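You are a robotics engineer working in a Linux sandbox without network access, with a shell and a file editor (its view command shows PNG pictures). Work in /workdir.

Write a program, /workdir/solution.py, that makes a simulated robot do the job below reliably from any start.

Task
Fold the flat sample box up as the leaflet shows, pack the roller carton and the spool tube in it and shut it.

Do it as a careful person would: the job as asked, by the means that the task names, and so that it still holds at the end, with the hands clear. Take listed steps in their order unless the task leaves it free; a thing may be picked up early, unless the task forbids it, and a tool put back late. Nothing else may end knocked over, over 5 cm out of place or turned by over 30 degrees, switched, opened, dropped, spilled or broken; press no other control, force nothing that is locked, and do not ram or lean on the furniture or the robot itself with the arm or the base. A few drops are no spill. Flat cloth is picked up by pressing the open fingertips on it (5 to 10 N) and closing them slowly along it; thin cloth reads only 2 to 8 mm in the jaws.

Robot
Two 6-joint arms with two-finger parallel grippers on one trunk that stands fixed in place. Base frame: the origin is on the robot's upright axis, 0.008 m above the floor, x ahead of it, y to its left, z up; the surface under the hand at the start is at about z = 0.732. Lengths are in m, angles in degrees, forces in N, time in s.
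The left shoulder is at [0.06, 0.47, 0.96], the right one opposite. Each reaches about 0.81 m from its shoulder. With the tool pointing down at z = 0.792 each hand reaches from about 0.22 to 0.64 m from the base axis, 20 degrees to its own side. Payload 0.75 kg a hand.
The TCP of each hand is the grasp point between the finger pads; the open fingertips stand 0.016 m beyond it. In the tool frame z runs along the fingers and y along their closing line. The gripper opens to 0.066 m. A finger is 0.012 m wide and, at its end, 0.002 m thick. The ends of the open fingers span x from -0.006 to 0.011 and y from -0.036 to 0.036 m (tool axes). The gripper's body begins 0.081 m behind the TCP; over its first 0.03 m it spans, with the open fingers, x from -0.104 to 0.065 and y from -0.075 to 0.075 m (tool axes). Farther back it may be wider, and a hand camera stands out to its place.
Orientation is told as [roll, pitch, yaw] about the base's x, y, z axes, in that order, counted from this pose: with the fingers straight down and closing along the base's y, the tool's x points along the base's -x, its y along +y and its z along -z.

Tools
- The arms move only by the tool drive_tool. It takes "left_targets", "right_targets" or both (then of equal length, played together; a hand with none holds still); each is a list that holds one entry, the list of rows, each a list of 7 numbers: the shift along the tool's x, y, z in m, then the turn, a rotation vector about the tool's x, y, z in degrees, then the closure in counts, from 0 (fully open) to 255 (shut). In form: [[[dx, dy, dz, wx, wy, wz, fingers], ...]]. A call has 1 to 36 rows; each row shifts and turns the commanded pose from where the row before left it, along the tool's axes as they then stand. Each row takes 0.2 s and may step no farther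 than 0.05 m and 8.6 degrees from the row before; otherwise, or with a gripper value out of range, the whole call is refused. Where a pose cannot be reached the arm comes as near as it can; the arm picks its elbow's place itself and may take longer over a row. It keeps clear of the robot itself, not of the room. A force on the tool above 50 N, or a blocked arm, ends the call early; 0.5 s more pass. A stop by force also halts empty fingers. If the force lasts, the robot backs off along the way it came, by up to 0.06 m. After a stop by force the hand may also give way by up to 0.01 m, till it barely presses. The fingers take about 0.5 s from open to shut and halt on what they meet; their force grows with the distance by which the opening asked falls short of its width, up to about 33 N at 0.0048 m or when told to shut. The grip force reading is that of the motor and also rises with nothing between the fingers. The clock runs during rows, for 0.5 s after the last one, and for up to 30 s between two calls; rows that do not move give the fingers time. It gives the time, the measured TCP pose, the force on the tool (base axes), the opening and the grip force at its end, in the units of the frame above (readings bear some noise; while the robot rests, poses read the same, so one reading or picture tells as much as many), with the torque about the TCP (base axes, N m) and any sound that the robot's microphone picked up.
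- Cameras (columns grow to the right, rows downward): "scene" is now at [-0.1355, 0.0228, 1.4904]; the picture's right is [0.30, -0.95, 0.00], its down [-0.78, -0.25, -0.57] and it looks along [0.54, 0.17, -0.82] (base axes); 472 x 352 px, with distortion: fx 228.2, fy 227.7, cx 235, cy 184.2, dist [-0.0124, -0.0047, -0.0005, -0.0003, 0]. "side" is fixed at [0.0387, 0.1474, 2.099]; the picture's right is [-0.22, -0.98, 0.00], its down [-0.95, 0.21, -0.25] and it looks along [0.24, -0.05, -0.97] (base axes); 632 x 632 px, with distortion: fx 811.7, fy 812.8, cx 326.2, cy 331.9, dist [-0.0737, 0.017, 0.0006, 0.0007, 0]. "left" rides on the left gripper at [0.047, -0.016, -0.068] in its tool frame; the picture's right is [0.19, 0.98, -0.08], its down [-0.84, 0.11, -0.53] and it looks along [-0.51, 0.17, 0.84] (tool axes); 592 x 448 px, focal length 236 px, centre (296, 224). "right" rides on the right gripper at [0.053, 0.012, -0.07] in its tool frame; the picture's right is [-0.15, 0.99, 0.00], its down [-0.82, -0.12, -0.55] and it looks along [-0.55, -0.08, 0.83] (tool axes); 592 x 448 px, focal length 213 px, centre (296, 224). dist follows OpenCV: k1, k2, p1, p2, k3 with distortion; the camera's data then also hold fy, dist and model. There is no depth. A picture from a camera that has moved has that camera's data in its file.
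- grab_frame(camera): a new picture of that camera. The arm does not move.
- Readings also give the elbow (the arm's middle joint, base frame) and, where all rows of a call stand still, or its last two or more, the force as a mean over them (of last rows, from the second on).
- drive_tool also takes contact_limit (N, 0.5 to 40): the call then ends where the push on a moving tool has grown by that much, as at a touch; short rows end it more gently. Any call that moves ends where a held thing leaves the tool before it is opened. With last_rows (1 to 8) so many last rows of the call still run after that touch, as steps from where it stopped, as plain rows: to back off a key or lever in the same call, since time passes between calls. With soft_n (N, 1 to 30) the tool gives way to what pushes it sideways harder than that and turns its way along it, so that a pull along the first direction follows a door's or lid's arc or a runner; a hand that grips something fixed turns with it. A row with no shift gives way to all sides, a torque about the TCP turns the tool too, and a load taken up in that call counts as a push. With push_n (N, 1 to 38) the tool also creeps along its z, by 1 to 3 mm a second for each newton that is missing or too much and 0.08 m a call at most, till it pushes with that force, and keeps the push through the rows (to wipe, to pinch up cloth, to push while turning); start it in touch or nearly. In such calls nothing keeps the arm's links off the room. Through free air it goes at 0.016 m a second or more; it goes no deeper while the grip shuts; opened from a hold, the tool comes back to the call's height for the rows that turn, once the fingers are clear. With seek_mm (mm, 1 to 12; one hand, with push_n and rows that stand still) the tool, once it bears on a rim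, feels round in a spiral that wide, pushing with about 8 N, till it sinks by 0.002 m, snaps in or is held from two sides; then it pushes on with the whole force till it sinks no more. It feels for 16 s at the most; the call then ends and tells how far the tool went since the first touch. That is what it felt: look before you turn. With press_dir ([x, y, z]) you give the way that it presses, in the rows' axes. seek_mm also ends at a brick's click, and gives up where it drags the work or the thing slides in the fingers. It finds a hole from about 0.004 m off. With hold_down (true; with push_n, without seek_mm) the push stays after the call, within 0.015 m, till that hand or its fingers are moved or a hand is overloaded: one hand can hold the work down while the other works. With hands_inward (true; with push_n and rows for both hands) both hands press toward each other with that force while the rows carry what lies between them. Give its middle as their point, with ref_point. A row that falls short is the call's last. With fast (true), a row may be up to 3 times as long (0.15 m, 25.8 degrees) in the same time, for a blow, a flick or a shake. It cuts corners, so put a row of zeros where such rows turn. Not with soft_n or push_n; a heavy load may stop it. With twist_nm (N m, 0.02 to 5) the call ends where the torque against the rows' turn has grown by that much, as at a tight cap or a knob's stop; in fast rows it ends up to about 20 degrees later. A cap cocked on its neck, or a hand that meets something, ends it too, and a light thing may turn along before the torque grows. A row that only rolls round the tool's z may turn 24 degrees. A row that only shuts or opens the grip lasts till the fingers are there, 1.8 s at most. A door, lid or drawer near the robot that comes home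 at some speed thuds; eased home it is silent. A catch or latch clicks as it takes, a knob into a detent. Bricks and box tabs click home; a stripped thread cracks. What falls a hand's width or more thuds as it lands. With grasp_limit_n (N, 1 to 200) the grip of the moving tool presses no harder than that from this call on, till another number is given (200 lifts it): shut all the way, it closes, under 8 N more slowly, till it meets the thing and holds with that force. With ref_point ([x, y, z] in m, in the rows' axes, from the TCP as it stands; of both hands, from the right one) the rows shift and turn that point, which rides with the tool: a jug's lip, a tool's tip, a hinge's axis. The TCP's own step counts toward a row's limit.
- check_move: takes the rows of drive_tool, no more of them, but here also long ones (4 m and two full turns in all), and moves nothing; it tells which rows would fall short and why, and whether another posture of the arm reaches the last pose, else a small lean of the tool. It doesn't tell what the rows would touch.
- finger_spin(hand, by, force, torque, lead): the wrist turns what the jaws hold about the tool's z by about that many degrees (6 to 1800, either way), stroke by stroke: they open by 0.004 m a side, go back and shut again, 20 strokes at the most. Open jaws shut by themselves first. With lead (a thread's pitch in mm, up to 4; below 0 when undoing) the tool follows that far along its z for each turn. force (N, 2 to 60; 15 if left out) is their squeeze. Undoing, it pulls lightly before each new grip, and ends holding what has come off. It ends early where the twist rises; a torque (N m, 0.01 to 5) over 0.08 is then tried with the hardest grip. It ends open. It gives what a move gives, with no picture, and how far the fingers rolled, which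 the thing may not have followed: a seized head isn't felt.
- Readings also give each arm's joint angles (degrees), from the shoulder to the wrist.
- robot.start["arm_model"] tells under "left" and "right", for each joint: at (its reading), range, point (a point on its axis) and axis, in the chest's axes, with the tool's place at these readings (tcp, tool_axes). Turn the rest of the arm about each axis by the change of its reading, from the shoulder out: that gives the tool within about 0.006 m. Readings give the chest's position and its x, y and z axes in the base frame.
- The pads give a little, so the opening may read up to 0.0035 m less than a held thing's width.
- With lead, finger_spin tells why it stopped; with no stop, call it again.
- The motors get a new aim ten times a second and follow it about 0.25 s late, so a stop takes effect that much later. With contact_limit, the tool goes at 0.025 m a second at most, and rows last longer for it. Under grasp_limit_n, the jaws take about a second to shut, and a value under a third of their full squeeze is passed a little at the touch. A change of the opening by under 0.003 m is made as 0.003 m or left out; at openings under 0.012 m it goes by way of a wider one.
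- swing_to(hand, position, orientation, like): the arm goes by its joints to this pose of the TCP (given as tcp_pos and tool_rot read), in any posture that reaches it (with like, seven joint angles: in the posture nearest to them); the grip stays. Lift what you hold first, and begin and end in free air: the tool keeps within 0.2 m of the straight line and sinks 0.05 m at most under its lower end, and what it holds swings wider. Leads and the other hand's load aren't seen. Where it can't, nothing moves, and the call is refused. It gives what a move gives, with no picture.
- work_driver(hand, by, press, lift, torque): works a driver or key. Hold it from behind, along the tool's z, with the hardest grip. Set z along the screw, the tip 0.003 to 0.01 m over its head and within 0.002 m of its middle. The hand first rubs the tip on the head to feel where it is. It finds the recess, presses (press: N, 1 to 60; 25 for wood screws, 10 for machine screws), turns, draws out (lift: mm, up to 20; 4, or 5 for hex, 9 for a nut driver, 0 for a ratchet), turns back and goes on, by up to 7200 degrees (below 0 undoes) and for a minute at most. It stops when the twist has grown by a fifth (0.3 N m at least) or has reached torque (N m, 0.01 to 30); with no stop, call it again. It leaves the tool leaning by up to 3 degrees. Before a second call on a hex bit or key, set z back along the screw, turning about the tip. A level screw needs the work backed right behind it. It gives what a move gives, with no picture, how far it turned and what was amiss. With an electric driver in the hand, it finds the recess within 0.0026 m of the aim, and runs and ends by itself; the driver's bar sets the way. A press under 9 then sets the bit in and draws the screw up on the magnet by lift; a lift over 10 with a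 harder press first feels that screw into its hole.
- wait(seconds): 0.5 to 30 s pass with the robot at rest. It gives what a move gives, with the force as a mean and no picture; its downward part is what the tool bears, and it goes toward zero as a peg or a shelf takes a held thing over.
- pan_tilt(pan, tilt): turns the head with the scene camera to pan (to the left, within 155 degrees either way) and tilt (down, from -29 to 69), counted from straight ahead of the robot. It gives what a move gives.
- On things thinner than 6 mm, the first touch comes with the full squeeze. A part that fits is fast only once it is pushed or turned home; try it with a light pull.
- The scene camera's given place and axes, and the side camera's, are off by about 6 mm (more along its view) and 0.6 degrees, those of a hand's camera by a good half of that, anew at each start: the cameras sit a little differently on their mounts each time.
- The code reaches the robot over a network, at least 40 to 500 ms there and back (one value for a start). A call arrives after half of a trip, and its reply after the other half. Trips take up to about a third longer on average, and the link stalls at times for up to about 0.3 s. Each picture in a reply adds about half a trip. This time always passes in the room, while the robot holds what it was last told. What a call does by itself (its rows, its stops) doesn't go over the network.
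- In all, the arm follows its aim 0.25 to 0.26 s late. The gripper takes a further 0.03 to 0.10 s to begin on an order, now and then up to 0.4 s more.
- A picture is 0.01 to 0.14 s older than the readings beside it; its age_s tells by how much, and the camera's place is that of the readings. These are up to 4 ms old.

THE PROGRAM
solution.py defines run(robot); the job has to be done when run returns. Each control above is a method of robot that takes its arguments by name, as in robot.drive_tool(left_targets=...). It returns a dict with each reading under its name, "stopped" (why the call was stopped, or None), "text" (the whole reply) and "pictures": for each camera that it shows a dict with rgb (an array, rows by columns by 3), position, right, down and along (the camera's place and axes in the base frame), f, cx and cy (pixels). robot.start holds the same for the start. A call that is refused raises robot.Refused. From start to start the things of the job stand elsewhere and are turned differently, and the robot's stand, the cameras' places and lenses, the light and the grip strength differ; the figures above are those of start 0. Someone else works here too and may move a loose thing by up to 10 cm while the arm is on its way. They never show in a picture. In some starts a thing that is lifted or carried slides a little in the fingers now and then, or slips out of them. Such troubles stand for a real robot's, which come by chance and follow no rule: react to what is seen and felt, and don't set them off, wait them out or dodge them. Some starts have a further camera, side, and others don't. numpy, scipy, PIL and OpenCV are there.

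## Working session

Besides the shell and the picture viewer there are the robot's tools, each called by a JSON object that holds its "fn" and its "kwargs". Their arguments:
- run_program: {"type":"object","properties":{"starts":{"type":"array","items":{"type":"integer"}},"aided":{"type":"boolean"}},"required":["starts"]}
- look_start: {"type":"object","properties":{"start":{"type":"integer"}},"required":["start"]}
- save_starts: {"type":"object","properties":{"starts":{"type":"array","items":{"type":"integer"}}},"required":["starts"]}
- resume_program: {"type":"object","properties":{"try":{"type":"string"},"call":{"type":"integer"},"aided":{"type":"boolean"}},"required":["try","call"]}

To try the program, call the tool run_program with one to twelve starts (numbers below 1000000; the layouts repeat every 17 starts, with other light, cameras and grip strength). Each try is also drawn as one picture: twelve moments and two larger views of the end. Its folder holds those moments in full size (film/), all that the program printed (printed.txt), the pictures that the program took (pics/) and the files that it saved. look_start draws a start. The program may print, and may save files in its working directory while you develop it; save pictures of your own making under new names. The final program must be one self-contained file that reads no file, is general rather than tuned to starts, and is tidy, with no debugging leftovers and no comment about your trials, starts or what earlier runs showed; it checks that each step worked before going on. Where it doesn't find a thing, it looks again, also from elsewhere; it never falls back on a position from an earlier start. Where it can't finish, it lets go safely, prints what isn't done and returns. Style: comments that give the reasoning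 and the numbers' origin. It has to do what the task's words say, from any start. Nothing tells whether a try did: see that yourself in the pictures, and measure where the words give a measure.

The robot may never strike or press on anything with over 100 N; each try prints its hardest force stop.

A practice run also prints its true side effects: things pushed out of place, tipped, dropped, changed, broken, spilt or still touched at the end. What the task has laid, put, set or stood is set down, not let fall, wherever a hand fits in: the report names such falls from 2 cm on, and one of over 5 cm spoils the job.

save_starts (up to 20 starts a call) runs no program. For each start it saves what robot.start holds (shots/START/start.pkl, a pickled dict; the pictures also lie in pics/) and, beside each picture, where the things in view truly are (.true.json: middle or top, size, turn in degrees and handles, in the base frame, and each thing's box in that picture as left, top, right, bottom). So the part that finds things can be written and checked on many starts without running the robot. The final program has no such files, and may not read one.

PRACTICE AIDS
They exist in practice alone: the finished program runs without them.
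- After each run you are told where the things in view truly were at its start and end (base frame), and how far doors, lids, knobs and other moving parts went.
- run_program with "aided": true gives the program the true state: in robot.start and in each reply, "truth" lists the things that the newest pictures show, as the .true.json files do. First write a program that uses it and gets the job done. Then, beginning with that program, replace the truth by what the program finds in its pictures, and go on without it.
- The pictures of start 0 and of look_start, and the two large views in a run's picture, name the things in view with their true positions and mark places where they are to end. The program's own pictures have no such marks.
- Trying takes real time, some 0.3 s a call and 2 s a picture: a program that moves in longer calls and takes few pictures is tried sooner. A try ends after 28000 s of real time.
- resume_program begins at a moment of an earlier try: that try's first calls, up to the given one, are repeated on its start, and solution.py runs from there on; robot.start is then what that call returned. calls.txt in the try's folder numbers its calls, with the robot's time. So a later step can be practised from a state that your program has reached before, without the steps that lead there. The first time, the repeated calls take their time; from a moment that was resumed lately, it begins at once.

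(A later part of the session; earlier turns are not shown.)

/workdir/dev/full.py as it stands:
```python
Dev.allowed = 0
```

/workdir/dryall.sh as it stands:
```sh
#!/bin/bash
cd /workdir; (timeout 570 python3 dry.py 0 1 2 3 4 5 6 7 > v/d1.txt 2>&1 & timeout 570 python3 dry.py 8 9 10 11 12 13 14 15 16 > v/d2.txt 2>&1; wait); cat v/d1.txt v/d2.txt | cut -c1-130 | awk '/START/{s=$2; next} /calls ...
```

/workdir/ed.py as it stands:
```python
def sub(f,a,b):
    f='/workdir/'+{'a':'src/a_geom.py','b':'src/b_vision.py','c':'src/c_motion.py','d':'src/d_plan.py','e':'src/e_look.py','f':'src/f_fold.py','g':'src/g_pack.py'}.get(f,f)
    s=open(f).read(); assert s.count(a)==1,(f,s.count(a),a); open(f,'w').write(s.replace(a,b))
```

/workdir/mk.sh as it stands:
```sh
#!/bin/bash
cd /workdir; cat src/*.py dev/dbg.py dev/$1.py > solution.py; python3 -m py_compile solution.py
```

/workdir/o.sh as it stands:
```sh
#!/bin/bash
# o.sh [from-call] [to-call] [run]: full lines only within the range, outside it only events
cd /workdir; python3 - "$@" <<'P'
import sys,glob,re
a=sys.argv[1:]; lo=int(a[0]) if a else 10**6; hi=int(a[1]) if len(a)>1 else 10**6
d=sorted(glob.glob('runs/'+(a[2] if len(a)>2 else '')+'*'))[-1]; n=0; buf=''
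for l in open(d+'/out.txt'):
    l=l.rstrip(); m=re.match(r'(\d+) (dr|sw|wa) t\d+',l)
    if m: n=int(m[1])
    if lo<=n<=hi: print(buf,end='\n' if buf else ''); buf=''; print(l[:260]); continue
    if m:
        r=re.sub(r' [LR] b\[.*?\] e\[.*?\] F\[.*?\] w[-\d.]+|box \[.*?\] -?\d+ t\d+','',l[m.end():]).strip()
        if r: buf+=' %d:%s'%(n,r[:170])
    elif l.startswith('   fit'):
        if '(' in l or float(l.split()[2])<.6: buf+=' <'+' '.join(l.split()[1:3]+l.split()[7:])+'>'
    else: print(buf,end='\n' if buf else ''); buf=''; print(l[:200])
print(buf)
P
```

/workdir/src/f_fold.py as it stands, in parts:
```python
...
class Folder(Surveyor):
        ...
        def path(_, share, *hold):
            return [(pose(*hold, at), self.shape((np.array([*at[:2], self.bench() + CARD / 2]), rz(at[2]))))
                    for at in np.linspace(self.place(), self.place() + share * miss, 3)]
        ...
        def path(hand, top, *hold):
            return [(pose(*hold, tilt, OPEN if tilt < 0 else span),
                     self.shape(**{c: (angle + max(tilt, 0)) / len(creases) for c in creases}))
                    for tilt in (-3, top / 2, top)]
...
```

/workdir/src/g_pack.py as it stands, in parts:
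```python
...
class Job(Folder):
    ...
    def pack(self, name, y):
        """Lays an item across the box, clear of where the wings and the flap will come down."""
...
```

{"fn": "run_program", "kwargs": {"starts": [15], "aided": true}}

```text
start 15: the program ran to its end; ended at 1021 s after 421 calls; force stops 0; side effects: none; picture: runs/032_start15/film.png
truly, at the start (base frame, m): flat sample box middle [0.48, 0.018, 0.751], turned -177.0 degrees; roller carton middle [0.578, 0.303, 0.759], turned -54.0 degrees; flat sample box inside top [0.48, 0.016, 0.752], turned -177.0 degrees; spool tube middle [0.332, 0.272, 0.76], turned -32.0 degrees; flat sample box right side middle [0.369, 0.012, 0.751], turned to 0.0 degrees (shut 90.0, open 0.0); flat sample box right back ear middle [0.375, -0.086, 0.751], turned to 0.0 degrees (shut 90.0, open 0.0); flat sample box right front ear middle [0.364, 0.112, 0.751], turned to -0.0 degrees (shut 90.0, open 0.0); flat sample box back wall middle [0.485, -0.081, 0.751], turned to -0.0 degrees (shut 90.0, open 0.0); flat sample box right lid wing middle [0.39, -0.182, 0.751], turned to 0.0 degrees (shut 90.0, open 0.0); flat sample box inner wall middle [0.472, 0.17, 0.751], turned to 0.0 degrees (shut 90.0, open 0.0); flat sample box front wall middle [0.475, 0.116, 0.751], turned to -0.0 degrees (shut 90.0, open 0.0); flat sample box wall top middle [0.473, 0.143, 0.751], turned to -0.0 degrees (shut 90.0, open 0.0); flat sample box lid middle [0.49, -0.173, 0.751], turned to 0.0 degrees (shut 90.0, open 0.0); flat sample box left side middle [0.59, 0.023, 0.751], turned to 0.0 degrees (shut 90.0, open 0.0); flat sample box left back ear middle [0.595, -0.074, 0.751], turned to 0.0 degrees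 (shut 90.0, open 0.0); flat sample box left front ear middle [0.585, 0.123, 0.751], turned to -0.0 degrees (shut 90.0, open 0.0)
truly, at the end (base frame, m): flat sample box middle [0.359, 0.009, 0.751], turned 164.0 degrees; roller carton middle [0.359, 0.028, 0.762], turned 164.0 degrees; flat sample box inside top [0.359, 0.008, 0.752], turned 164.0 degrees; spool tube middle [0.354, -0.027, 0.763], turned 163.0 degrees; flat sample box right back ear middle [0.282, -0.043, 0.775], turned to 89.6 degrees (shut 90.0, open 0.0); flat sample box back wall middle [0.339, -0.062, 0.775], turned to 90.0 degrees (shut 90.0, open 0.0); flat sample box left back ear middle [0.397, -0.075, 0.775], turned to 89.6 degrees (shut 90.0, open 0.0); flat sample box lid middle [0.358, 0.004, 0.796], turned to 92.6 degrees (shut 90.0, open 0.0); flat sample box right lid wing middle [0.279, 0.029, 0.777], turned to 87.8 degrees (shut 90.0, open 0.0); flat sample box right side middle [0.276, 0.033, 0.775], turned to 89.5 degrees (shut 90.0, open 0.0); flat sample box right front ear middle [0.323, 0.093, 0.775], turned to 89.6 degrees (shut 90.0, open 0.0); flat sample box left lid wing middle [0.438, -0.016, 0.777], turned to 87.8 degrees (shut 90.0, open 0.0); flat sample box left side middle [0.443, -0.014, 0.775], turned to 89.5 degrees (shut 90.0, open 0.0); flat sample box wall top middle [0.378, 0.078, 0.799], turned to 88.9 degrees (shut 90.0, open 0.0); flat sample box front wall middle [0.379, 0.081, 0.775], turned to 89.4 degrees (shut 90.0, open 0.0)
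truly, parts that move: flat sample box right side turns from 90 (shut) to 0 (open) degrees: 0 at the start, 0 to 123.1 on the way, 89.5 at the end; flat sample box right back ear turns from 90 (shut) to 0 (open) degrees: 0 at the start, -0.1 to 129.7 on the way, 89.6 at the end; flat sample box right front ear turns from 90 (shut) to 0 (open) degrees: -0 at the start, -0 to 129 on the way, 89.6 at the end; flat sample box back wall turns from 90 (shut) to 0 (open) degrees: -0 at the start, -2.1 to 90.6 on the way, 90 at the end; flat sample box right lid wing turns from 90 (shut) to 0 (open) degrees: 0 at the start, 0 to 107.7 on the way, 87.8 at the end; flat sample box inner wall turns from 90 (shut) to 0 (open) degrees: 0 at the start, 0 to 110.4 on the way, 90.2 at the end; flat sample box front wall turns from 90 (shut) to 0 (open) degrees: -0 at the start, -2 to 96.5 on the way, 89.4 at the end; flat sample box wall top turns from 90 (shut) to 0 (open) degrees: -0 at the start, -0 to 89 on the way, 88.9 at the end
DONE
```

```bash
cd /workdir && ./o.sh
```

```text
STEP 0 find the things on the bench
  item 15 spool scene True 0.86 1.07 [-2.8 2.4] -1
  item 16 rolle scene True 0.79 1.06 [0.4 4.8] 9
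CHECKPOINT 1 032_start15 17 t26
STEP 1 bring the blank within both hands' reach
  plan carry the spool tube left (-1, 0, 0, 0) 0 3.142 |  0s
  item 19 spool left True 0.79 1.01 [-0.3 5.3] -1
  item 21 spool left True 0.75 0.95 [0.3 6.6] 0
  item 28 spool scene True 0.86 0.74 [-3.1 1.5] -3
  plan drag the box right 1 -40 0 -20 |  0s
 <right 0.52>
CHECKPOINT 2 032_start15 69 t137
STEP 2 fold up the far side
  plan lever up the side+ left 46 1 -50 0 |  0s
 73:side+=46 74:side+=20
  plan drag the box right 1 -40 30 0 |  0s
  plan lever up the side+ right 46 -1 0 10 | bench=15 0s
 91:side+=70 92:side+=35 <right 0.58>
  plan drag the box right 1 -40 30 0 |  0s
  plan take a side right 1 0 -10 |  0s
 108:side+=80 109:side+=122 112:side+=95 113:side+=71
CHECKPOINT 3 032_start15 117 t246
STEP 3 fold up the near side
  plan lever up the side- right 46 1 -50 0 | reach=14 deck=13 0s
 121:side-=50 122:side-=24
  plan drag the box right 1 -40 300 0 |  0s
  plan lever up the side- right 46 1 -25 -10 |  0s
 139:side-=73 140:side-=38
  plan drag the box right 1 -40 300 0 |  0s
  plan take a side right -1 0 20 |  0s
 156:side-=82 157:side-=123 160:side-=93 161:side-=72
CHECKPOINT 4 032_start15 165 t358
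STEP 4 fold in the back ears
  plan hold the box down left 150 315 0 |  0s
  plan bend the back ear+ right 1 (116, -105, 180) {'side+': (95, 88)} |  0s
 172:side+=95 173:be+=130 side+=89 175:be+=80 side+=92 176:be+=76 side+=72
  plan bend the back ear- right 1 (-116, -105, 0) {'side-': (95, 88)} |  0s
 183:side-=95 184:be-=130 side-=89 186:be-=81 side-=92 187:be-=76 side-=72
CHECKPOINT 5 032_start15 192 t429
STEP 5 fold in the front ears
  plan hold the box down right -190 45 0 |  0s
  plan bend the front ear+ left -1 (116, 105, 195) {'side+': (85, 85)} |  0s
 199:side+=85 200:fe+=130 202:fe+=79 203:fe+=76 side+=72
  plan bend the front ear- left -1 (-116, 105, -15) {'side-': (95, 88)} |  0s
 210:side-=92 211:fe-=129 side-=88 213:fe-=81 side-=92 214:fe-=75 side-=72
CHECKPOINT 6 032_start15 219 t501
STEP 6 fold up the front wall
  plan lever up the inner left 40 -1 0 0 |  0s
 224:inner=29 top=18 225:inner=10 top=5
  plan raise the front wall left 1 0 | spool tube=13 0s
  plan hold the box down right -45 315 25 | other hand=9 0s
 236:front=96 fe+=115 fe-=115 inner=44 top=23 238:front=46 fe+=76 fe-=75 inner=22 top=10 <left 0.46 front=53(44) inner=12(21) top=14(9)> <scene 0.71 front=51(44) fe+=72(76) inner=13(21) top=14(9)>
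CHECKPOINT 7 032_start15 245 t571
STEP 7 roll the front wall over into its slots
  plan take a side right -1 -40 -10 | other hand=2 0s
 <right 0.77 front=51(44) fe+=72(76) inner=13(21) top=14(9)> 250:fe+=84 side+=87
  plan roll the front wall left -1 | wrist=8 0s
 <right 0.12 front=51(44) fe+=72(85) inner=13(21) side-=76(72) top=14(9)> <left 0.70 front=51(44) fe+=73(85) inner=13(21) top=15(9)> 257:front=87 fe+=89 fe-=89 inner=50 side-=89 top=88 258:inner=53 259:front=90 inner=110 top=70 261:side+=90 263:inner=107 top=73 264:inner=98 top=82 {'heard': 'click, click'} <left 0.67 front=85(90) inner=90(98) top=90(81)> <scene 0.92 front=84(90) inner=91(98) top=91(81)>
  plan press the front wall left 1 0 |  0s
 <left 0.60 front=84(90) inner=90(98) top=92(81)> <scene 0.93 inner=92(98) top=92(81)> 275:inner=90 top=89
CHECKPOINT 8 032_start15 277 t644
STEP 8 fold up the back wall
  plan drag the box right 1 -40 0 0 |  0s
  plan lever up the flap right 46 -1 0 0 |  0s
 290:flap=64 291:flap=33
  plan raise the back right 1 -10 |  0s
  plan hold the box down left -10 90 35 | other hand=12 0s
 <left 0.00> <right 0.55> 305:flap=48 306:back=91 be+=90 be-=90 flap=3 lid=17 308:back=58 be+=87 be-=87 flap=11 lid=8 309:back=44 flap=15 lid=5
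CHECKPOINT 9 032_start15 313 t743
STEP 9 fold in the wings and the flap
  plan bend the wing+ right 1 (106, -205, 115) {} |  0s
 319:wing+=101 321:wing+=62 322:wing+=58 <right 0.96 wing+=64(58)> <scene 0.94 wing+=63(58)>
  plan bend the wing- right -1 (-106, -228, 55) {'back': (None, 55)} | wrist=7 0s
 <right 0.74 wing+=63(58)> 331:back=54 wing-=102 333:back=42 wing-=64 334:wing-=59 <right 0.93 wing+=64(58)> <scene 0.89 wing+=64(58)>
  plan bend the flap right 1 (0.0, -280, 90) {'back': (None, 30)} |  0s
 <right 0.89 wing+=64(58)> 342:back=29 be+=83 be-=83 flap=102 344:back=41 flap=64 345:flap=59
CHECKPOINT 10 032_start15 351 t854
STEP 10 pack the spool tube
  plan carry the spool tube left (-1, 0, 12, 0) 0 3.142 |  0s
  item 355 spool left True 0.86 0.99 [0.4 3.0] 0
  item 357 spool left True 0.86 0.98 [0.5 3.2] 0
  item 367 spool left True 0.64 0.98 [-4.2 2.7] 1
CHECKPOINT 11 032_start15 368 t897
STEP 11 pack the roller carton
  plan carry the roller carton left (-1, 0, 0, 0) 0 0 | spool tube=-1 card=12 0s
  item 370 rolle left True 0.78 1.00 [-0.9 3.6] 0
  item 372 rolle left True 0.73 1.00 [-1.2 3.1] -1
 <left 0.83 inner=94(90) wing+=63(58)> <scene 0.88 inner=95(90) wing+=63(58)>
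  item 382 rolle left True 0.72 1.01 [1.5 2.3] 2
CHECKPOINT 12 032_start15 383 t927
STEP 12 shut the lid
  plan take a side left 1 20 -45 | card=9 0s
 <left 0.86 inner=95(90) wing+=63(58)>
  plan raise the lid right 1 45 |  0s
 <left 0.87 fe-=85(90) inner=95(90) wing+=63(58)> <right 0.69 fe-=85(90) inner=95(90)> 393:be+=90 be-=90 lid=42
  plan reach the near wing left -1 15 |  0s
 395:back=90 <left 0.74 be+=86(90) be-=85(90) fe-=85(90) inner=95(90) lid=38(42)> <right 0.62 be+=84(90) be-=85(90) flap=63(59) fe+=84(90) fe-=85(90) inner=95(90)> 398:lid=56 wing+=98 wing-=108 399:lid=62 wing+=87 wing-=87
  plan tuck the flap in left 1 -15 | other hand=15 0s
 <left 0.99 be+=84(90) be-=85(90) fe+=84(90) fe-=85(90) inner=95(90)>
  plan back the box right 1 50 |  0s
 <left 0.94 be+=84(90) be-=85(90) fe+=84(90) fe-=85(90) inner=95(90)> <right 0.68 be+=85(90) be-=86(90) fe+=84(90) fe-=85(90) inner=95(90)> 409:flap=106 lid=80 410:flap=94 411:flap=88 lid=92 <left 0.78 be+=83(90) fe-=85(90) inner=95(90)> <scene 0.74 be+=83(90) be-=85(90) fe-=85(90) inner=96(90) wing-=83(88)>
CHECKPOINT 13 032_start15 418 t1016
DONE 0
```

```bash
cd /workdir && ls -l --time-style=full-iso runs/032_start15 | awk '{print $5,$7,$9}' | sed -n '2,5p;$p' | head; ls -l --time-style=full-iso runs/032_start15/o0{05,07}* solution.py runs/032_start15/log.pkl 2>/dev/null | awk '{print $5,$7,$9}'; rm -rf src_032; cp -r src src_032
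```

```text
9374 00:00:00.000000000 calls.txt
4096 00:11:21.731394498 film
1191038 00:00:00.000000000 film.png
102253755 00:11:04.599393775 log.pkl
111860 23:54:34.449202668 solution.py
102253755 00:11:04.599393775 runs/032_start15/log.pkl
41436 23:54:41.959352329 runs/032_start15/o005_scene.jpg
65358 23:54:47.666604532 runs/032_start15/o007_left.jpg
111860 23:54:16.723351265 solution.py
```

View /workdir/runs/032_start15/film.png

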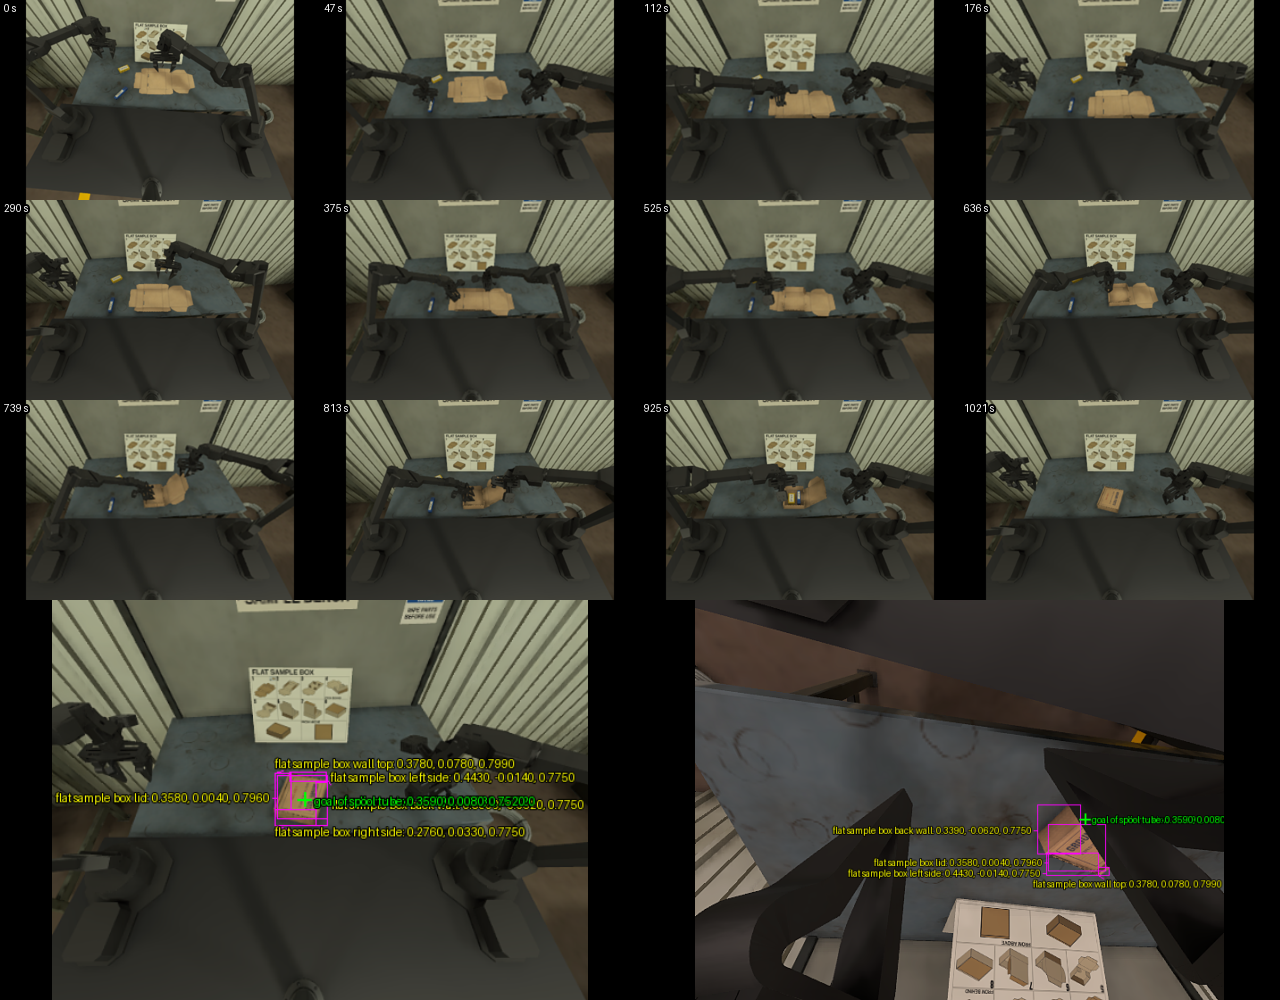

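```bash
cd /workdir && python3 - <<'P'
from ed import sub
sub('g','''                ("pack the spool tube", lambda: self.pack("spool tube", -38)),
                ("pack the roller carton", lambda: self.pack("roller carton", 13)),
''','''                ("pack the roller carton", lambda: self.pack("roller carton", 14)),
                ("pack the spool tube", lambda: self.pack("spool tube", -39)),
''')
P
cat > sum.py <<'P'
import sys,glob,re,os
ds=sorted(glob.glob('/workdir/runs/*')); n=int(sys.argv[1]) if len(sys.argv)>1 else 1
for d in ds[-n:]:
    if not os.path.exists(d+'/out.txt'): print(d,'no log'); continue
    print('==',d.split('/')[-1],end=' '); c=0
    for l in open(d+'/out.txt'):
        l=l.rstrip(); m=re.match(r'(\d+) (dr|sw|wa) t\d+',l)
        if m:
            c=int(m[1])
            if '{' in l: print('<%d %s>'%(c,l[l.index('{')+1:][:90]),end=' ')
        elif l.startswith('CHECKPOINT'): print('%s:%s'%(l.split()[1],l.split()[3]),end=' ')
        elif l.startswith('  plan'):
            if re.search(r'=-([3-9]|\d\d)',l.split('|')[-1]): print('\n  ',c,l.strip())
        elif l.startswith('  item'):
            if 'False' in l: print('\n',l)
        elif l.startswith(('STEP','   fit')): pass
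        else: print('\n  ',l[:220])
    print()
P
echo "Dev.allowed = 3" > dev/full.py; ./mk.sh full
```

```text
(no output)
```

{"fn": "run_program", "kwargs": {"starts": [0,2,5,14], "aided": true}}

```text
start 0: the program ran to its end; ended at 426 s after 255 calls; force stops 0; side effects: none; picture: runs/033_start0/film.png
truly, at the start (base frame, m): flat sample box middle [0.333, 0.059, 0.734], turned 159.0 degrees; roller carton middle [0.438, 0.299, 0.742], turned -99.0 degrees; flat sample box inside top [0.332, 0.057, 0.735], turned 159.0 degrees; spool tube middle [0.359, 0.321, 0.743], turned -82.0 degrees; flat sample box back wall middle [0.298, -0.033, 0.734], turned to -0.0 degrees (shut 90.0, open 0.0); flat sample box right back ear middle [0.195, 0.006, 0.734], turned to 0.0 degrees (shut 90.0, open 0.0); flat sample box right side middle [0.229, 0.098, 0.734], turned to 0.0 degrees (shut 90.0, open 0.0); flat sample box lid middle [0.265, -0.12, 0.734], turned to 0.0 degrees (shut 90.0, open 0.0); flat sample box left back ear middle [0.402, -0.072, 0.734], turned to 0.0 degrees (shut 90.0, open 0.0); flat sample box left side middle [0.436, 0.02, 0.734], turned to 0.0 degrees (shut 90.0, open 0.0); flat sample box front wall middle [0.367, 0.151, 0.734], turned to -0.0 degrees (shut 90.0, open 0.0); flat sample box right lid wing middle [0.17, -0.088, 0.734], turned to 0.0 degrees (shut 90.0, open 0.0); flat sample box right front ear middle [0.265, 0.191, 0.734], turned to -0.0 degrees (shut 90.0, open 0.0); flat sample box wall top middle [0.377, 0.176, 0.734], turned to -0.0 degrees (shut 90.0, open 0.0); flat sample box left lid wing middle [0.358, -0.159, 0.734], turned to 0.0 degrees (shut 90.0, open 0.0); flat sample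 box left front ear middle [0.471, 0.113, 0.734], turned to -0.0 degrees (shut 90.0, open 0.0)
truly, at the end (base frame, m): flat sample box middle [0.329, 0.002, 0.734], turned 164.0 degrees; roller carton middle [0.438, 0.299, 0.742], turned -99.0 degrees; flat sample box inside top [0.328, 0.001, 0.735], turned 164.0 degrees; spool tube middle [0.359, 0.321, 0.743], turned -82.0 degrees; flat sample box back wall middle [0.302, -0.092, 0.734], turned to 0.0 degrees (shut 90.0, open 0.0); flat sample box left back ear middle [0.409, -0.121, 0.734], turned to 0.0 degrees (shut 90.0, open 0.0); flat sample box left side middle [0.435, -0.027, 0.734], turned to 0.0 degrees (shut 90.0, open 0.0); flat sample box lid middle [0.277, -0.182, 0.734], turned to -0.0 degrees (shut 90.0, open 0.0); flat sample box right back ear middle [0.196, -0.062, 0.734], turned to 0.0 degrees (shut 90.0, open 0.0); flat sample box left lid wing middle [0.373, -0.212, 0.734], turned to 0.0 degrees (shut 90.0, open 0.0); flat sample box right side middle [0.222, 0.032, 0.734], turned to 0.0 degrees (shut 90.0, open 0.0); flat sample box right lid wing middle [0.18, -0.158, 0.734], turned to 0.0 degrees (shut 90.0, open 0.0); flat sample box front wall middle [0.355, 0.097, 0.734], turned to 0.0 degrees (shut 90.0, open 0.0); flat sample box left front ear middle [0.462, 0.069, 0.734], turned to 0.0 degrees (shut 90.0, open 0.0); flat sample box wall top middle [0.363, 0.124, 0.734], turned to 0.0 degrees (shut 90.0, open 0.0); flat sample box lid flap middle [0.254, -0.267, 0.734], turned to 0.0 degrees (shut 90.0, open 0.0)
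truly, parts that move: flat sample box back wall turns from 90 (shut) to 0 (open) degrees: -0 at the start, -0 to -0 on the way, 0 at the end; flat sample box right back ear turns from 90 (shut) to 0 (open) degrees: 0 at the start, 0 to 0 on the way, 0 at the end; flat sample box right side turns from 90 (shut) to 0 (open) degrees: 0 at the start, 0 to 0 on the way, 0 at the end; flat sample box lid turns from 90 (shut) to 0 (open) degrees: 0 at the start, 0 to 0 on the way, -0 at the end; flat sample box left back ear turns from 90 (shut) to 0 (open) degrees: 0 at the start, 0 to 0 on the way, 0 at the end; flat sample box left side turns from 90 (shut) to 0 (open) degrees: 0 at the start, 0 to 0 on the way, 0 at the end; flat sample box front wall turns from 90 (shut) to 0 (open) degrees: -0 at the start, -0 to -0 on the way, 0 at the end; flat sample box right lid wing turns from 90 (shut) to 0 (open) degrees: 0 at the start, 0 to 0 on the way, 0 at the end
EXC

start 2: the program ran to its end; ended at 430 s after 260 calls; force stops 0; side effects: none; picture: runs/033_start2/film.png
truly, at the start (base frame, m): flat sample box middle [0.258, -0.182, 0.736], turned 142.0 degrees; roller carton middle [0.405, 0.094, 0.744], turned -62.0 degrees; flat sample box inside top [0.257, -0.184, 0.737], turned 142.0 degrees; spool tube middle [0.468, -0.046, 0.745], turned -165.0 degrees; flat sample box inner wall middle [0.352, -0.062, 0.736], turned to 0.0 degrees (shut 90.0, open 0.0); leaflet middle [0.506, -0.478, 0.867], turned -134.0 degrees; flat sample box wall top middle [0.336, -0.084, 0.736], turned to -0.0 degrees (shut 90.0, open 0.0); flat sample box right front ear middle [0.233, -0.035, 0.736], turned to -0.0 degrees (shut 90.0, open 0.0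); flat sample box front wall middle [0.319, -0.105, 0.736], turned to -0.0 degrees (shut 90.0, open 0.0); flat sample box left front ear middle [0.407, -0.172, 0.736], turned to -0.0 degrees (shut 90.0, open 0.0); flat sample box left side middle [0.345, -0.251, 0.736], turned to 0.0 degrees (shut 90.0, open 0.0); flat sample box right side middle [0.171, -0.114, 0.736], turned to 0.0 degrees (shut 90.0, open 0.0); flat sample box left back ear middle [0.284, -0.327, 0.736], turned to 0.0 degrees (shut 90.0, open 0.0); flat sample box left lid wing middle [0.217, -0.397, 0.736], turned to 0.0 degrees (shut 90.0, open 0.0); flat sample box back wall middle [0.197, -0.26, 0.736], turned to -0.0 degrees (shut 90.0, open 0.0); flat sample box lid middle [0.14, -0.333, 0.736], turned to 0.0 degrees (shut 90.0, open 0.0)
truly, at the end (base frame, m): flat sample box middle [0.323, 0.008, 0.736], turned 174.0 degrees; roller carton middle [0.481, 0.226, 0.744], turned -59.0 degrees; flat sample box inside top [0.323, 0.006, 0.737], turned 174.0 degrees; spool tube middle [0.58, 0.145, 0.745], turned -61.0 degrees; flat sample box back wall middle [0.313, -0.09, 0.736], turned to -0.0 degrees (shut 90.0, open 0.0); flat sample box left back ear middle [0.423, -0.101, 0.736], turned to 0.0 degrees (shut 90.0, open 0.0); flat sample box lid middle [0.303, -0.182, 0.736], turned to 0.0 degrees (shut 90.0, open 0.0); flat sample box left side middle [0.433, -0.004, 0.736], turned to 0.0 degrees (shut 90.0, open 0.0); flat sample box left lid wing middle [0.403, -0.196, 0.736], turned to 0.0 degrees (shut 90.0, open 0.0); flat sample box right side middle [0.213, 0.02, 0.736], turned to 0.0 degrees (shut 90.0, open 0.0); flat sample box front wall middle [0.334, 0.106, 0.736],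 turned to 0.0 degrees (shut 90.0, open 0.0); flat sample box left front ear middle [0.444, 0.096, 0.736], turned to 0.0 degrees (shut 90.0, open 0.0); flat sample box lid flap middle [0.294, -0.27, 0.736], turned to 0.0 degrees (shut 90.0, open 0.0); flat sample box wall top middle [0.337, 0.133, 0.736], turned to -0.0 degrees (shut 90.0, open 0.0); flat sample box right front ear middle [0.224, 0.119, 0.736], turned to 0.0 degrees (shut 90.0, open 0.0); flat sample box inner wall middle [0.339, 0.16, 0.736], turned to -0.0 degrees (shut 90.0, open 0.0)
truly, parts that move: flat sample box inner wall turns from 90 (shut) to 0 (open) degrees: 0 at the start, 0 to 0 on the way, -0 at the end; flat sample box wall top turns from 90 (shut) to 0 (open) degrees: -0 at the start, -0 to -0 on the way, -0 at the end; flat sample box right front ear turns from 90 (shut) to 0 (open) degrees: -0 at the start, -0 to -0 on the way, 0 at the end; flat sample box front wall turns from 90 (shut) to 0 (open) degrees: -0 at the start, -0 to -0 on the way, 0 at the end; flat sample box left front ear turns from 90 (shut) to 0 (open) degrees: -0 at the start, -0 to -0 on the way, 0 at the end; flat sample box left side turns from 90 (shut) to 0 (open) degrees: 0 at the start, 0 to 0 on the way, 0 at the end; flat sample box right side turns from 90 (shut) to 0 (open) degrees: 0 at the start, 0 to 0 on the way, 0 at the end; flat sample box left back ear turns from 90 (shut) to 0 (open) degrees: 0 at the start, 0 to 0 on the way, 0 at the end
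EXC

start 5: the program ran to its end; ended at 472 s after 270 calls; force stops 0; side effects: none; picture: runs/033_start5/film.png
truly, at the start (base frame, m): flat sample box middle [0.332, -0.153, 0.734], turned 119.0 degrees; roller carton middle [0.582, 0.022, 0.743], turned 58.0 degrees; flat sample box inside top [0.331, -0.154, 0.736], turned 119.0 degrees; spool tube middle [0.365, 0.123, 0.744], turned -128.0 degrees; leaflet middle [0.507, -0.358, 0.866], turned -133.0 degrees; flat sample box left side middle [0.385, -0.25, 0.734], turned to 0.0 degrees (shut 90.0, open 0.0); flat sample box left back ear middle [0.3, -0.297, 0.734], turned to 0.0 degrees (shut 90.0, open 0.0); flat sample box left front ear middle [0.473, -0.202, 0.734], turned to -0.0 degrees (shut 90.0, open 0.0); flat sample box back wall middle [0.246, -0.2, 0.734], turned to -0.0 degrees (shut 90.0, open 0.0); flat sample box left lid wing middle [0.21, -0.334, 0.734], turned to 0.0 degrees (shut 90.0, open 0.0); flat sample box front wall middle [0.418, -0.105, 0.734], turned to -0.0 degrees (shut 90.0, open 0.0); flat sample box wall top middle [0.442, -0.092, 0.734], turned to -0.0 degrees (shut 90.0, open 0.0); flat sample box right front ear middle [0.366, -0.008, 0.734], turned to -0.0 degrees (shut 90.0, open 0.0); flat sample box right side middle [0.279, -0.056, 0.734], turned to 0.0 degrees (shut 90.0, open 0.0); flat sample box inner wall middle [0.466, -0.079, 0.734], turned to 0.0 degrees (shut 90.0, open 0.0); flat sample box lid middle [0.164, -0.245, 0.734], turned to 0.0 degrees (shut 90.0, open 0.0)
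truly, at the end (base frame, m): flat sample box middle [0.34, -0.011, 0.734], turned 150.0 degrees; roller carton middle [0.582, 0.022, 0.743], turned 58.0 degrees; flat sample box inside top [0.339, -0.012, 0.736], turned 150.0 degrees; spool tube middle [0.502, 0.263, 0.744], turned -60.0 degrees; flat sample box back wall middle [0.29, -0.096, 0.734], turned to -0.0 degrees (shut 90.0, open 0.0); flat sample box left back ear middle [0.386, -0.151, 0.734], turned to 0.1 degrees (shut 90.0, open 0.0); flat sample box left side middle [0.435, -0.067, 0.734], turned to 0.1 degrees (shut 90.0, open 0.0); flat sample box lid middle [0.243, -0.176, 0.734], turned to 0.0 degrees (shut 90.0, open 0.0); flat sample box right back ear middle [0.195, -0.04, 0.734], turned to 0.1 degrees (shut 90.0, open 0.0); flat sample box right side middle [0.244, 0.045, 0.734], turned to 0.0 degrees (shut 90.0, open 0.0); flat sample box left lid wing middle [0.328, -0.229, 0.734], turned to 0.0 degrees (shut 90.0, open 0.0); flat sample box front wall middle [0.389, 0.074, 0.734], turned to 0.0 degrees (shut 90.0, open 0.0); flat sample box right lid wing middle [0.155, -0.128, 0.734], turned to 0.0 degrees (shut 90.0, open 0.0); flat sample box left front ear middle [0.486, 0.02, 0.734], turned to 0.0 degrees (shut 90.0, open 0.0); flat sample box wall top middle [0.403, 0.098, 0.734], turned to 0.0 degrees (shut 90.0, open 0.0); flat sample box lid flap middle [0.199, -0.252, 0.734], turned to 0.0 degrees (shut 90.0, open 0.0)
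truly, parts that move: flat sample box left side turns from 90 (shut) to 0 (open) degrees: 0 at the start, 0 to 0.1 on the way, 0.1 at the end; flat sample box left back ear turns from 90 (shut) to 0 (open) degrees: 0 at the start, 0 to 0.1 on the way, 0.1 at the end; flat sample box left front ear turns from 90 (shut) to 0 (open) degrees: -0 at the start, -0 to -0 on the way, 0 at the end; flat sample box back wall turns from 90 (shut) to 0 (open) degrees: -0 at the start, -0 to -0 on the way, -0 at the end; flat sample box left lid wing turns from 90 (shut) to 0 (open) degrees: 0 at the start, 0 to 0 on the way, 0 at the end; flat sample box front wall turns from 90 (shut) to 0 (open) degrees: -0 at the start, -0 to 0.1 on the way, 0 at the end; flat sample box wall top turns from 90 (shut) to 0 (open) degrees: -0 at the start, -0 to -0 on the way, 0 at the end; flat sample box right front ear turns from 90 (shut) to 0 (open) degrees: -0 at the start, -0 to -0 on the way, 0 at the end
EXC

start 14: the program ran to its end; ended at 1230 s after 466 calls; force stops 0; side effects: none; picture: runs/033_start14/film.png
truly, at the start (base frame, m): flat sample box middle [0.321, 0.046, 0.736], turned -170.0 degrees; roller carton middle [0.463, 0.329, 0.744], turned 140.0 degrees; flat sample box inside top [0.322, 0.044, 0.737], turned -170.0 degrees; spool tube middle [0.254, 0.284, 0.745], turned -157.0 degrees; flat sample box right side middle [0.212, 0.026, 0.736], turned to 0.0 degrees (shut 90.0, open 0.0); flat sample box back wall middle [0.339, -0.051, 0.736], turned to -0.0 degrees (shut 90.0, open 0.0); flat sample box right back ear middle [0.23, -0.07, 0.736], turned to 0.0 degrees (shut 90.0, open 0.0); flat sample box front wall middle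 [0.303, 0.143, 0.736], turned to -0.0 degrees (shut 90.0, open 0.0); flat sample box right front ear middle [0.194, 0.124, 0.736], turned to -0.0 degrees (shut 90.0, open 0.0); flat sample box left side middle [0.43, 0.066, 0.736], turned to 0.0 degrees (shut 90.0, open 0.0); flat sample box wall top middle [0.298, 0.169, 0.736], turned to -0.0 degrees (shut 90.0, open 0.0); flat sample box lid middle [0.356, -0.142, 0.736], turned to 0.0 degrees (shut 90.0, open 0.0); flat sample box left back ear middle [0.448, -0.03, 0.736], turned to 0.0 degrees (shut 90.0, open 0.0); flat sample box right lid wing middle [0.258, -0.163, 0.736], turned to 0.0 degrees (shut 90.0, open 0.0); flat sample box inner wall middle [0.294, 0.196, 0.736], turned to 0.0 degrees (shut 90.0, open 0.0); flat sample box left front ear middle [0.412, 0.164, 0.736], turned to -0.0 degrees (shut 90.0, open 0.0)
truly, at the end (base frame, m): flat sample box middle [0.364, 0.014, 0.736], turned 161.0 degrees; roller carton middle [0.37, 0.028, 0.747], turned -19.0 degrees; flat sample box inside top [0.363, 0.013, 0.737], turned 161.0 degrees; spool tube middle [0.352, -0.042, 0.748], turned -19.0 degrees; flat sample box right back ear middle [0.284, -0.034, 0.76], turned to 89.5 degrees (shut 90.0, open 0.0); flat sample box back wall middle [0.34, -0.056, 0.76], turned to 89.4 degrees (shut 90.0, open 0.0); flat sample box left back ear middle [0.398, -0.072, 0.76], turned to 89.5 degrees (shut 90.0, open 0.0); flat sample box lid middle [0.362, 0.009, 0.781], turned to 93.0 degrees (shut 90.0, open 0.0); flat sample box right lid wing middle [0.284, 0.037, 0.763], turned to 87.8 degrees (shut 90.0, open 0.0); flat sample box right side middle [0.282, 0.042, 0.76], turned to 89.5 degrees (shut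 90.0, open 0.0); flat sample box right front ear middle [0.332, 0.1, 0.76], turned to 89.6 degrees (shut 90.0, open 0.0); flat sample box left lid wing middle [0.441, -0.015, 0.763], turned to 87.8 degrees (shut 90.0, open 0.0); flat sample box left side middle [0.446, -0.014, 0.76], turned to 89.5 degrees (shut 90.0, open 0.0); flat sample box wall top middle [0.386, 0.081, 0.784], turned to 89.3 degrees (shut 90.0, open 0.0)
truly, parts that move: flat sample box right side turns from 90 (shut) to 0 (open) degrees: 0 at the start, 0 to 129.2 on the way, 89.5 at the end; flat sample box back wall turns from 90 (shut) to 0 (open) degrees: -0 at the start, -0.9 to 90.5 on the way, 89.4 at the end; flat sample box right back ear turns from 90 (shut) to 0 (open) degrees: 0 at the start, 0 to 129.9 on the way, 89.5 at the end; flat sample box front wall turns from 90 (shut) to 0 (open) degrees: -0 at the start, -0.3 to 94.1 on the way, 89.4 at the end; flat sample box right front ear turns from 90 (shut) to 0 (open) degrees: -0 at the start, -0 to 129.4 on the way, 89.6 at the end; flat sample box left side turns from 90 (shut) to 0 (open) degrees: 0 at the start, 0 to 128.9 on the way, 89.5 at the end; flat sample box wall top turns from 90 (shut) to 0 (open) degrees: -0 at the start, -0.1 to 89.6 on the way, 89.3 at the end; flat sample box lid turns from 90 (shut) to 0 (open) degrees: 0 at the start, -0.1 to 93 on the way, 93 at the end
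DONE
```

```bash
cd /workdir && python3 sum.py 4
```

```text
== 033_start0 
   item 16 rolle scene False 0.79 0.29 [-438.0 -299.0] -81

   item 18 rolle left False 0.00 0.00 [-438.0 -299.0] -81
1:20 
   MISHAP 75 the box does not follow the hand @ make_room>bring

   MISHAP 135 the box does not follow the hand @ make_room>bring

   MISHAP 195 the box does not follow the hand @ make_room>bring

   MISHAP 255 the box does not follow the hand @ make_room>bring

   EXC ^^^^^^^^^

   SystemError: mishap

   

== 033_start14 
   item 16 rolle scene False 0.85 0.20 [-463.0 -329.0] 40

   item 18 rolle left False 0.00 0.00 [-463.0 -329.0] 40
1:20 
   REFUSED drive_tool row 1 steps farther than a row can; nothing moved

   MISHAP 24 row 1 steps farther than a row can; nothing moved @ make_room>calibrate>go_and_view>travel>drive>call>call>_answer
2:72 3:120 4:170 5:198 6:226 7:261 <279 'heard': 'click, click'}> 8:292 9:335 10:373 11:389 12:404 
   MISHAP 438 the flap stays at 68 degrees @ shut>require
13:462 
   DONE 2

== 033_start2 
   REFUSED drive_tool row 1 steps farther than a row can; nothing moved

   MISHAP 8 row 1 steps farther than a row can; nothing moved @ survey>calibrate>go_and_view>travel>drive>call>call>_answer

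   item 29 spool scene False 0.00 0.00 [-468.0 46.0] -15
1:33 
   item 44 spool scene False 0.93 0.49 [3.2 -9.4] 1

   MISHAP 113 the box does not follow the hand @ make_room>bring

   MISHAP 186 the box does not follow the hand @ make_room>bring

   MISHAP 259 the box does not follow the hand @ make_room>bring

   EXC ^^^^^^^^^

   SystemError: mishap

   

== 033_start5 
   item 16 rolle scene False 0.26 1.06 [-582.0 -22.0] -58
1:19 
   MISHAP 89 the box does not follow the hand @ make_room>bring

   MISHAP 149 the box does not follow the hand @ make_room>bring

   MISHAP 209 the box does not follow the hand @ make_room>bring

   MISHAP 270 the box does not follow the hand @ make_room>bring

   EXC ^^^^^^^^^

   SystemError: mishap

   
```

```bash
cd /workdir && sed -i "s/else: print('\\\\n  ',l\[:220\])/elif l.strip(): print('\\\\n  ',l[:220],end=' ')/; s/print('\\\\n',l)/print('\\\\n',l,end=' ')/; s/print('\\\\n  ',c,l.strip())/print('\\\\n  ',c,l.strip(),end=' ')/" sum.py; ./o.sh 27 48 033_start0 | head -42 | cut -c1-200; ./o.sh 1 9 033_start2 | head -8
```

```text
STEP 0 find the things on the bench
  item 15 spool scene True 0.85 1.05 [-1.1 -3.2] 2
  item 16 rolle scene False 0.79 0.29 [-438.0 -299.0] -81
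  item 18 rolle left False 0.00 0.00 [-438.0 -299.0] -81
  item 19 rolle scene True 0.71 1.02 [2.0 1.1] 9
CHECKPOINT 1 033_start0 20 t30
STEP 1 bring the blank within both hands' reach
  plan drag the box right 1 -40 330 0 |  0s
28 dr t46 R b[4.3 -42.4 62.1] e[1.4 -0.7 0.6] F[-0.6 -5.6 0.5] w66.0
   fit right 0.96 [2.8 -3.6 2.3] 0.4
30 dr t50 R b[3.4 -41.2 1.1] e[0.4 0.5 -0.4] F[0.6 5.2 16.2] w66.0
31 dr t52 R b[12.3 -92.9 1.3] e[-10.0 3.1 -0.2] F[-1.9 8.1 3.1] w65.5 box [332 41 734] -19 t0
32 dr t54 R b[3.7 -42.5 50.8] e[0.8 -0.8 -0.7] F[0.1 0.8 -2.8] w66.0
33 dr t57 R b[10.3 -76.2 210.4] e[0.6 -0.6 -0.2] F[3.3 3.9 -0.3] w66.0
   fit right 0.85 [2.1 -2.7 2.2] -0.4
   fit scene 0.90 [2.5 -2.9 2.3] -0.4
  plan drag the box right 1 -40 330 0 |  0s
36 dr t61 R b[4.6 -41.7 62.1] e[1.7 -0.0 0.6] F[-0.9 -5.3 0.5] w66.0
   fit right 0.96 [2.7 -2.9 2.2] -0.4
38 dr t64 R b[4.0 -43.0 1.3] e[1.0 -1.3 -0.2] F[0.5 -0.7 16.9] w66.0
39 dr t66 R b[5.1 -75.7 1.2] e[-10.2 2.5 -0.3] F[-2.4 4.4 2.9] w65.8 box [331 30 734] -19 t0
40 dr t68 R b[2.7 -41.4 49.9] e[-0.2 0.3 -1.6] F[-0.3 0.2 -2.2] w66.0
41 dr t70 R b[9.6 -76.4 209.0] e[-0.0 -0.7 -1.5] F[3.2 3.6 0.2] w66.0
   fit right 0.88 [1.4 -3.0 2.3] 0.5
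   fit scene 0.90 [1.8 -3.1 2.4] 0.6
  plan drag the box right 1 -40 330 0 |  0s
44 dr t75 R b[3.3 -40.6 61.5] e[0.3 1.1 -0.0] F[-1.1 -5.0 0.4] w66.0
   fit right 0.96 [1.7 -2.9 2.3] 0.5
46 dr t78 R b[3.8 -42.0 1.0] e[0.9 -0.3 -0.5] F[-0.5 1.7 13.6] w65.9
47 dr t80 R b[0.5 -64.8 1.3] e[-10.9 3.8 -0.2] F[-2.2 8.0 4.1] w65.5 box [330 21 734] -18 t0
48 dr t82 R b[4.0 -41.4 50.7] e[1.1 0.3 -0.8] F[0.2 -0.3 -2.7] w66.0
  plan drag the box right 1 -40 330 0 |  0s
  plan drag the box right 1 -40 330 0 |  0s
  plan drag the box right 1 -40 330 0 |  0s
MISHAP 75 the box does not follow the hand @ make_room>bring
  plan drag the box right 1 -40 330 0 |  0s
  plan drag the box right 1 -40 330 0 |  0s
  plan drag the box right 1 -40 330 0 |  0s
  plan drag the box right 1 -40 330 0 |  0s
  plan drag the box right 1 -40 330 0 |  0s
  plan drag the box right 1 -40 330 0 |  0s
MISHAP 135 the box does not follow the hand @ make_room>bring
STEP 0 find the things on the bench
1 sw t2 L b[-120.1 459.7 237.8] e[-69.9 429.4 14.9] F[2.9 -0.4 0.6] w66.0 box [258 -182 736] -38 t0
2 sw t4 R b[-199.0 -300.2 237.5] e[-219.1 56.0 -48.8] F[2.1 2.0 2.0] w66.0
4 wa t6
   fit scene 0.87 [-2.0 -14.0 3.2] 0.3
6 dr t15 L b[-72.6 127.6 193.1] e[-0.4 -0.5 -0.2] F[-4.1 2.0 -0.4] w66.0
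   fit scene 0.86 [-0.8 -15.0 4.0] 0.4
   fit left 0.89 [-1.3 -11.0 2.8] 0.3
```

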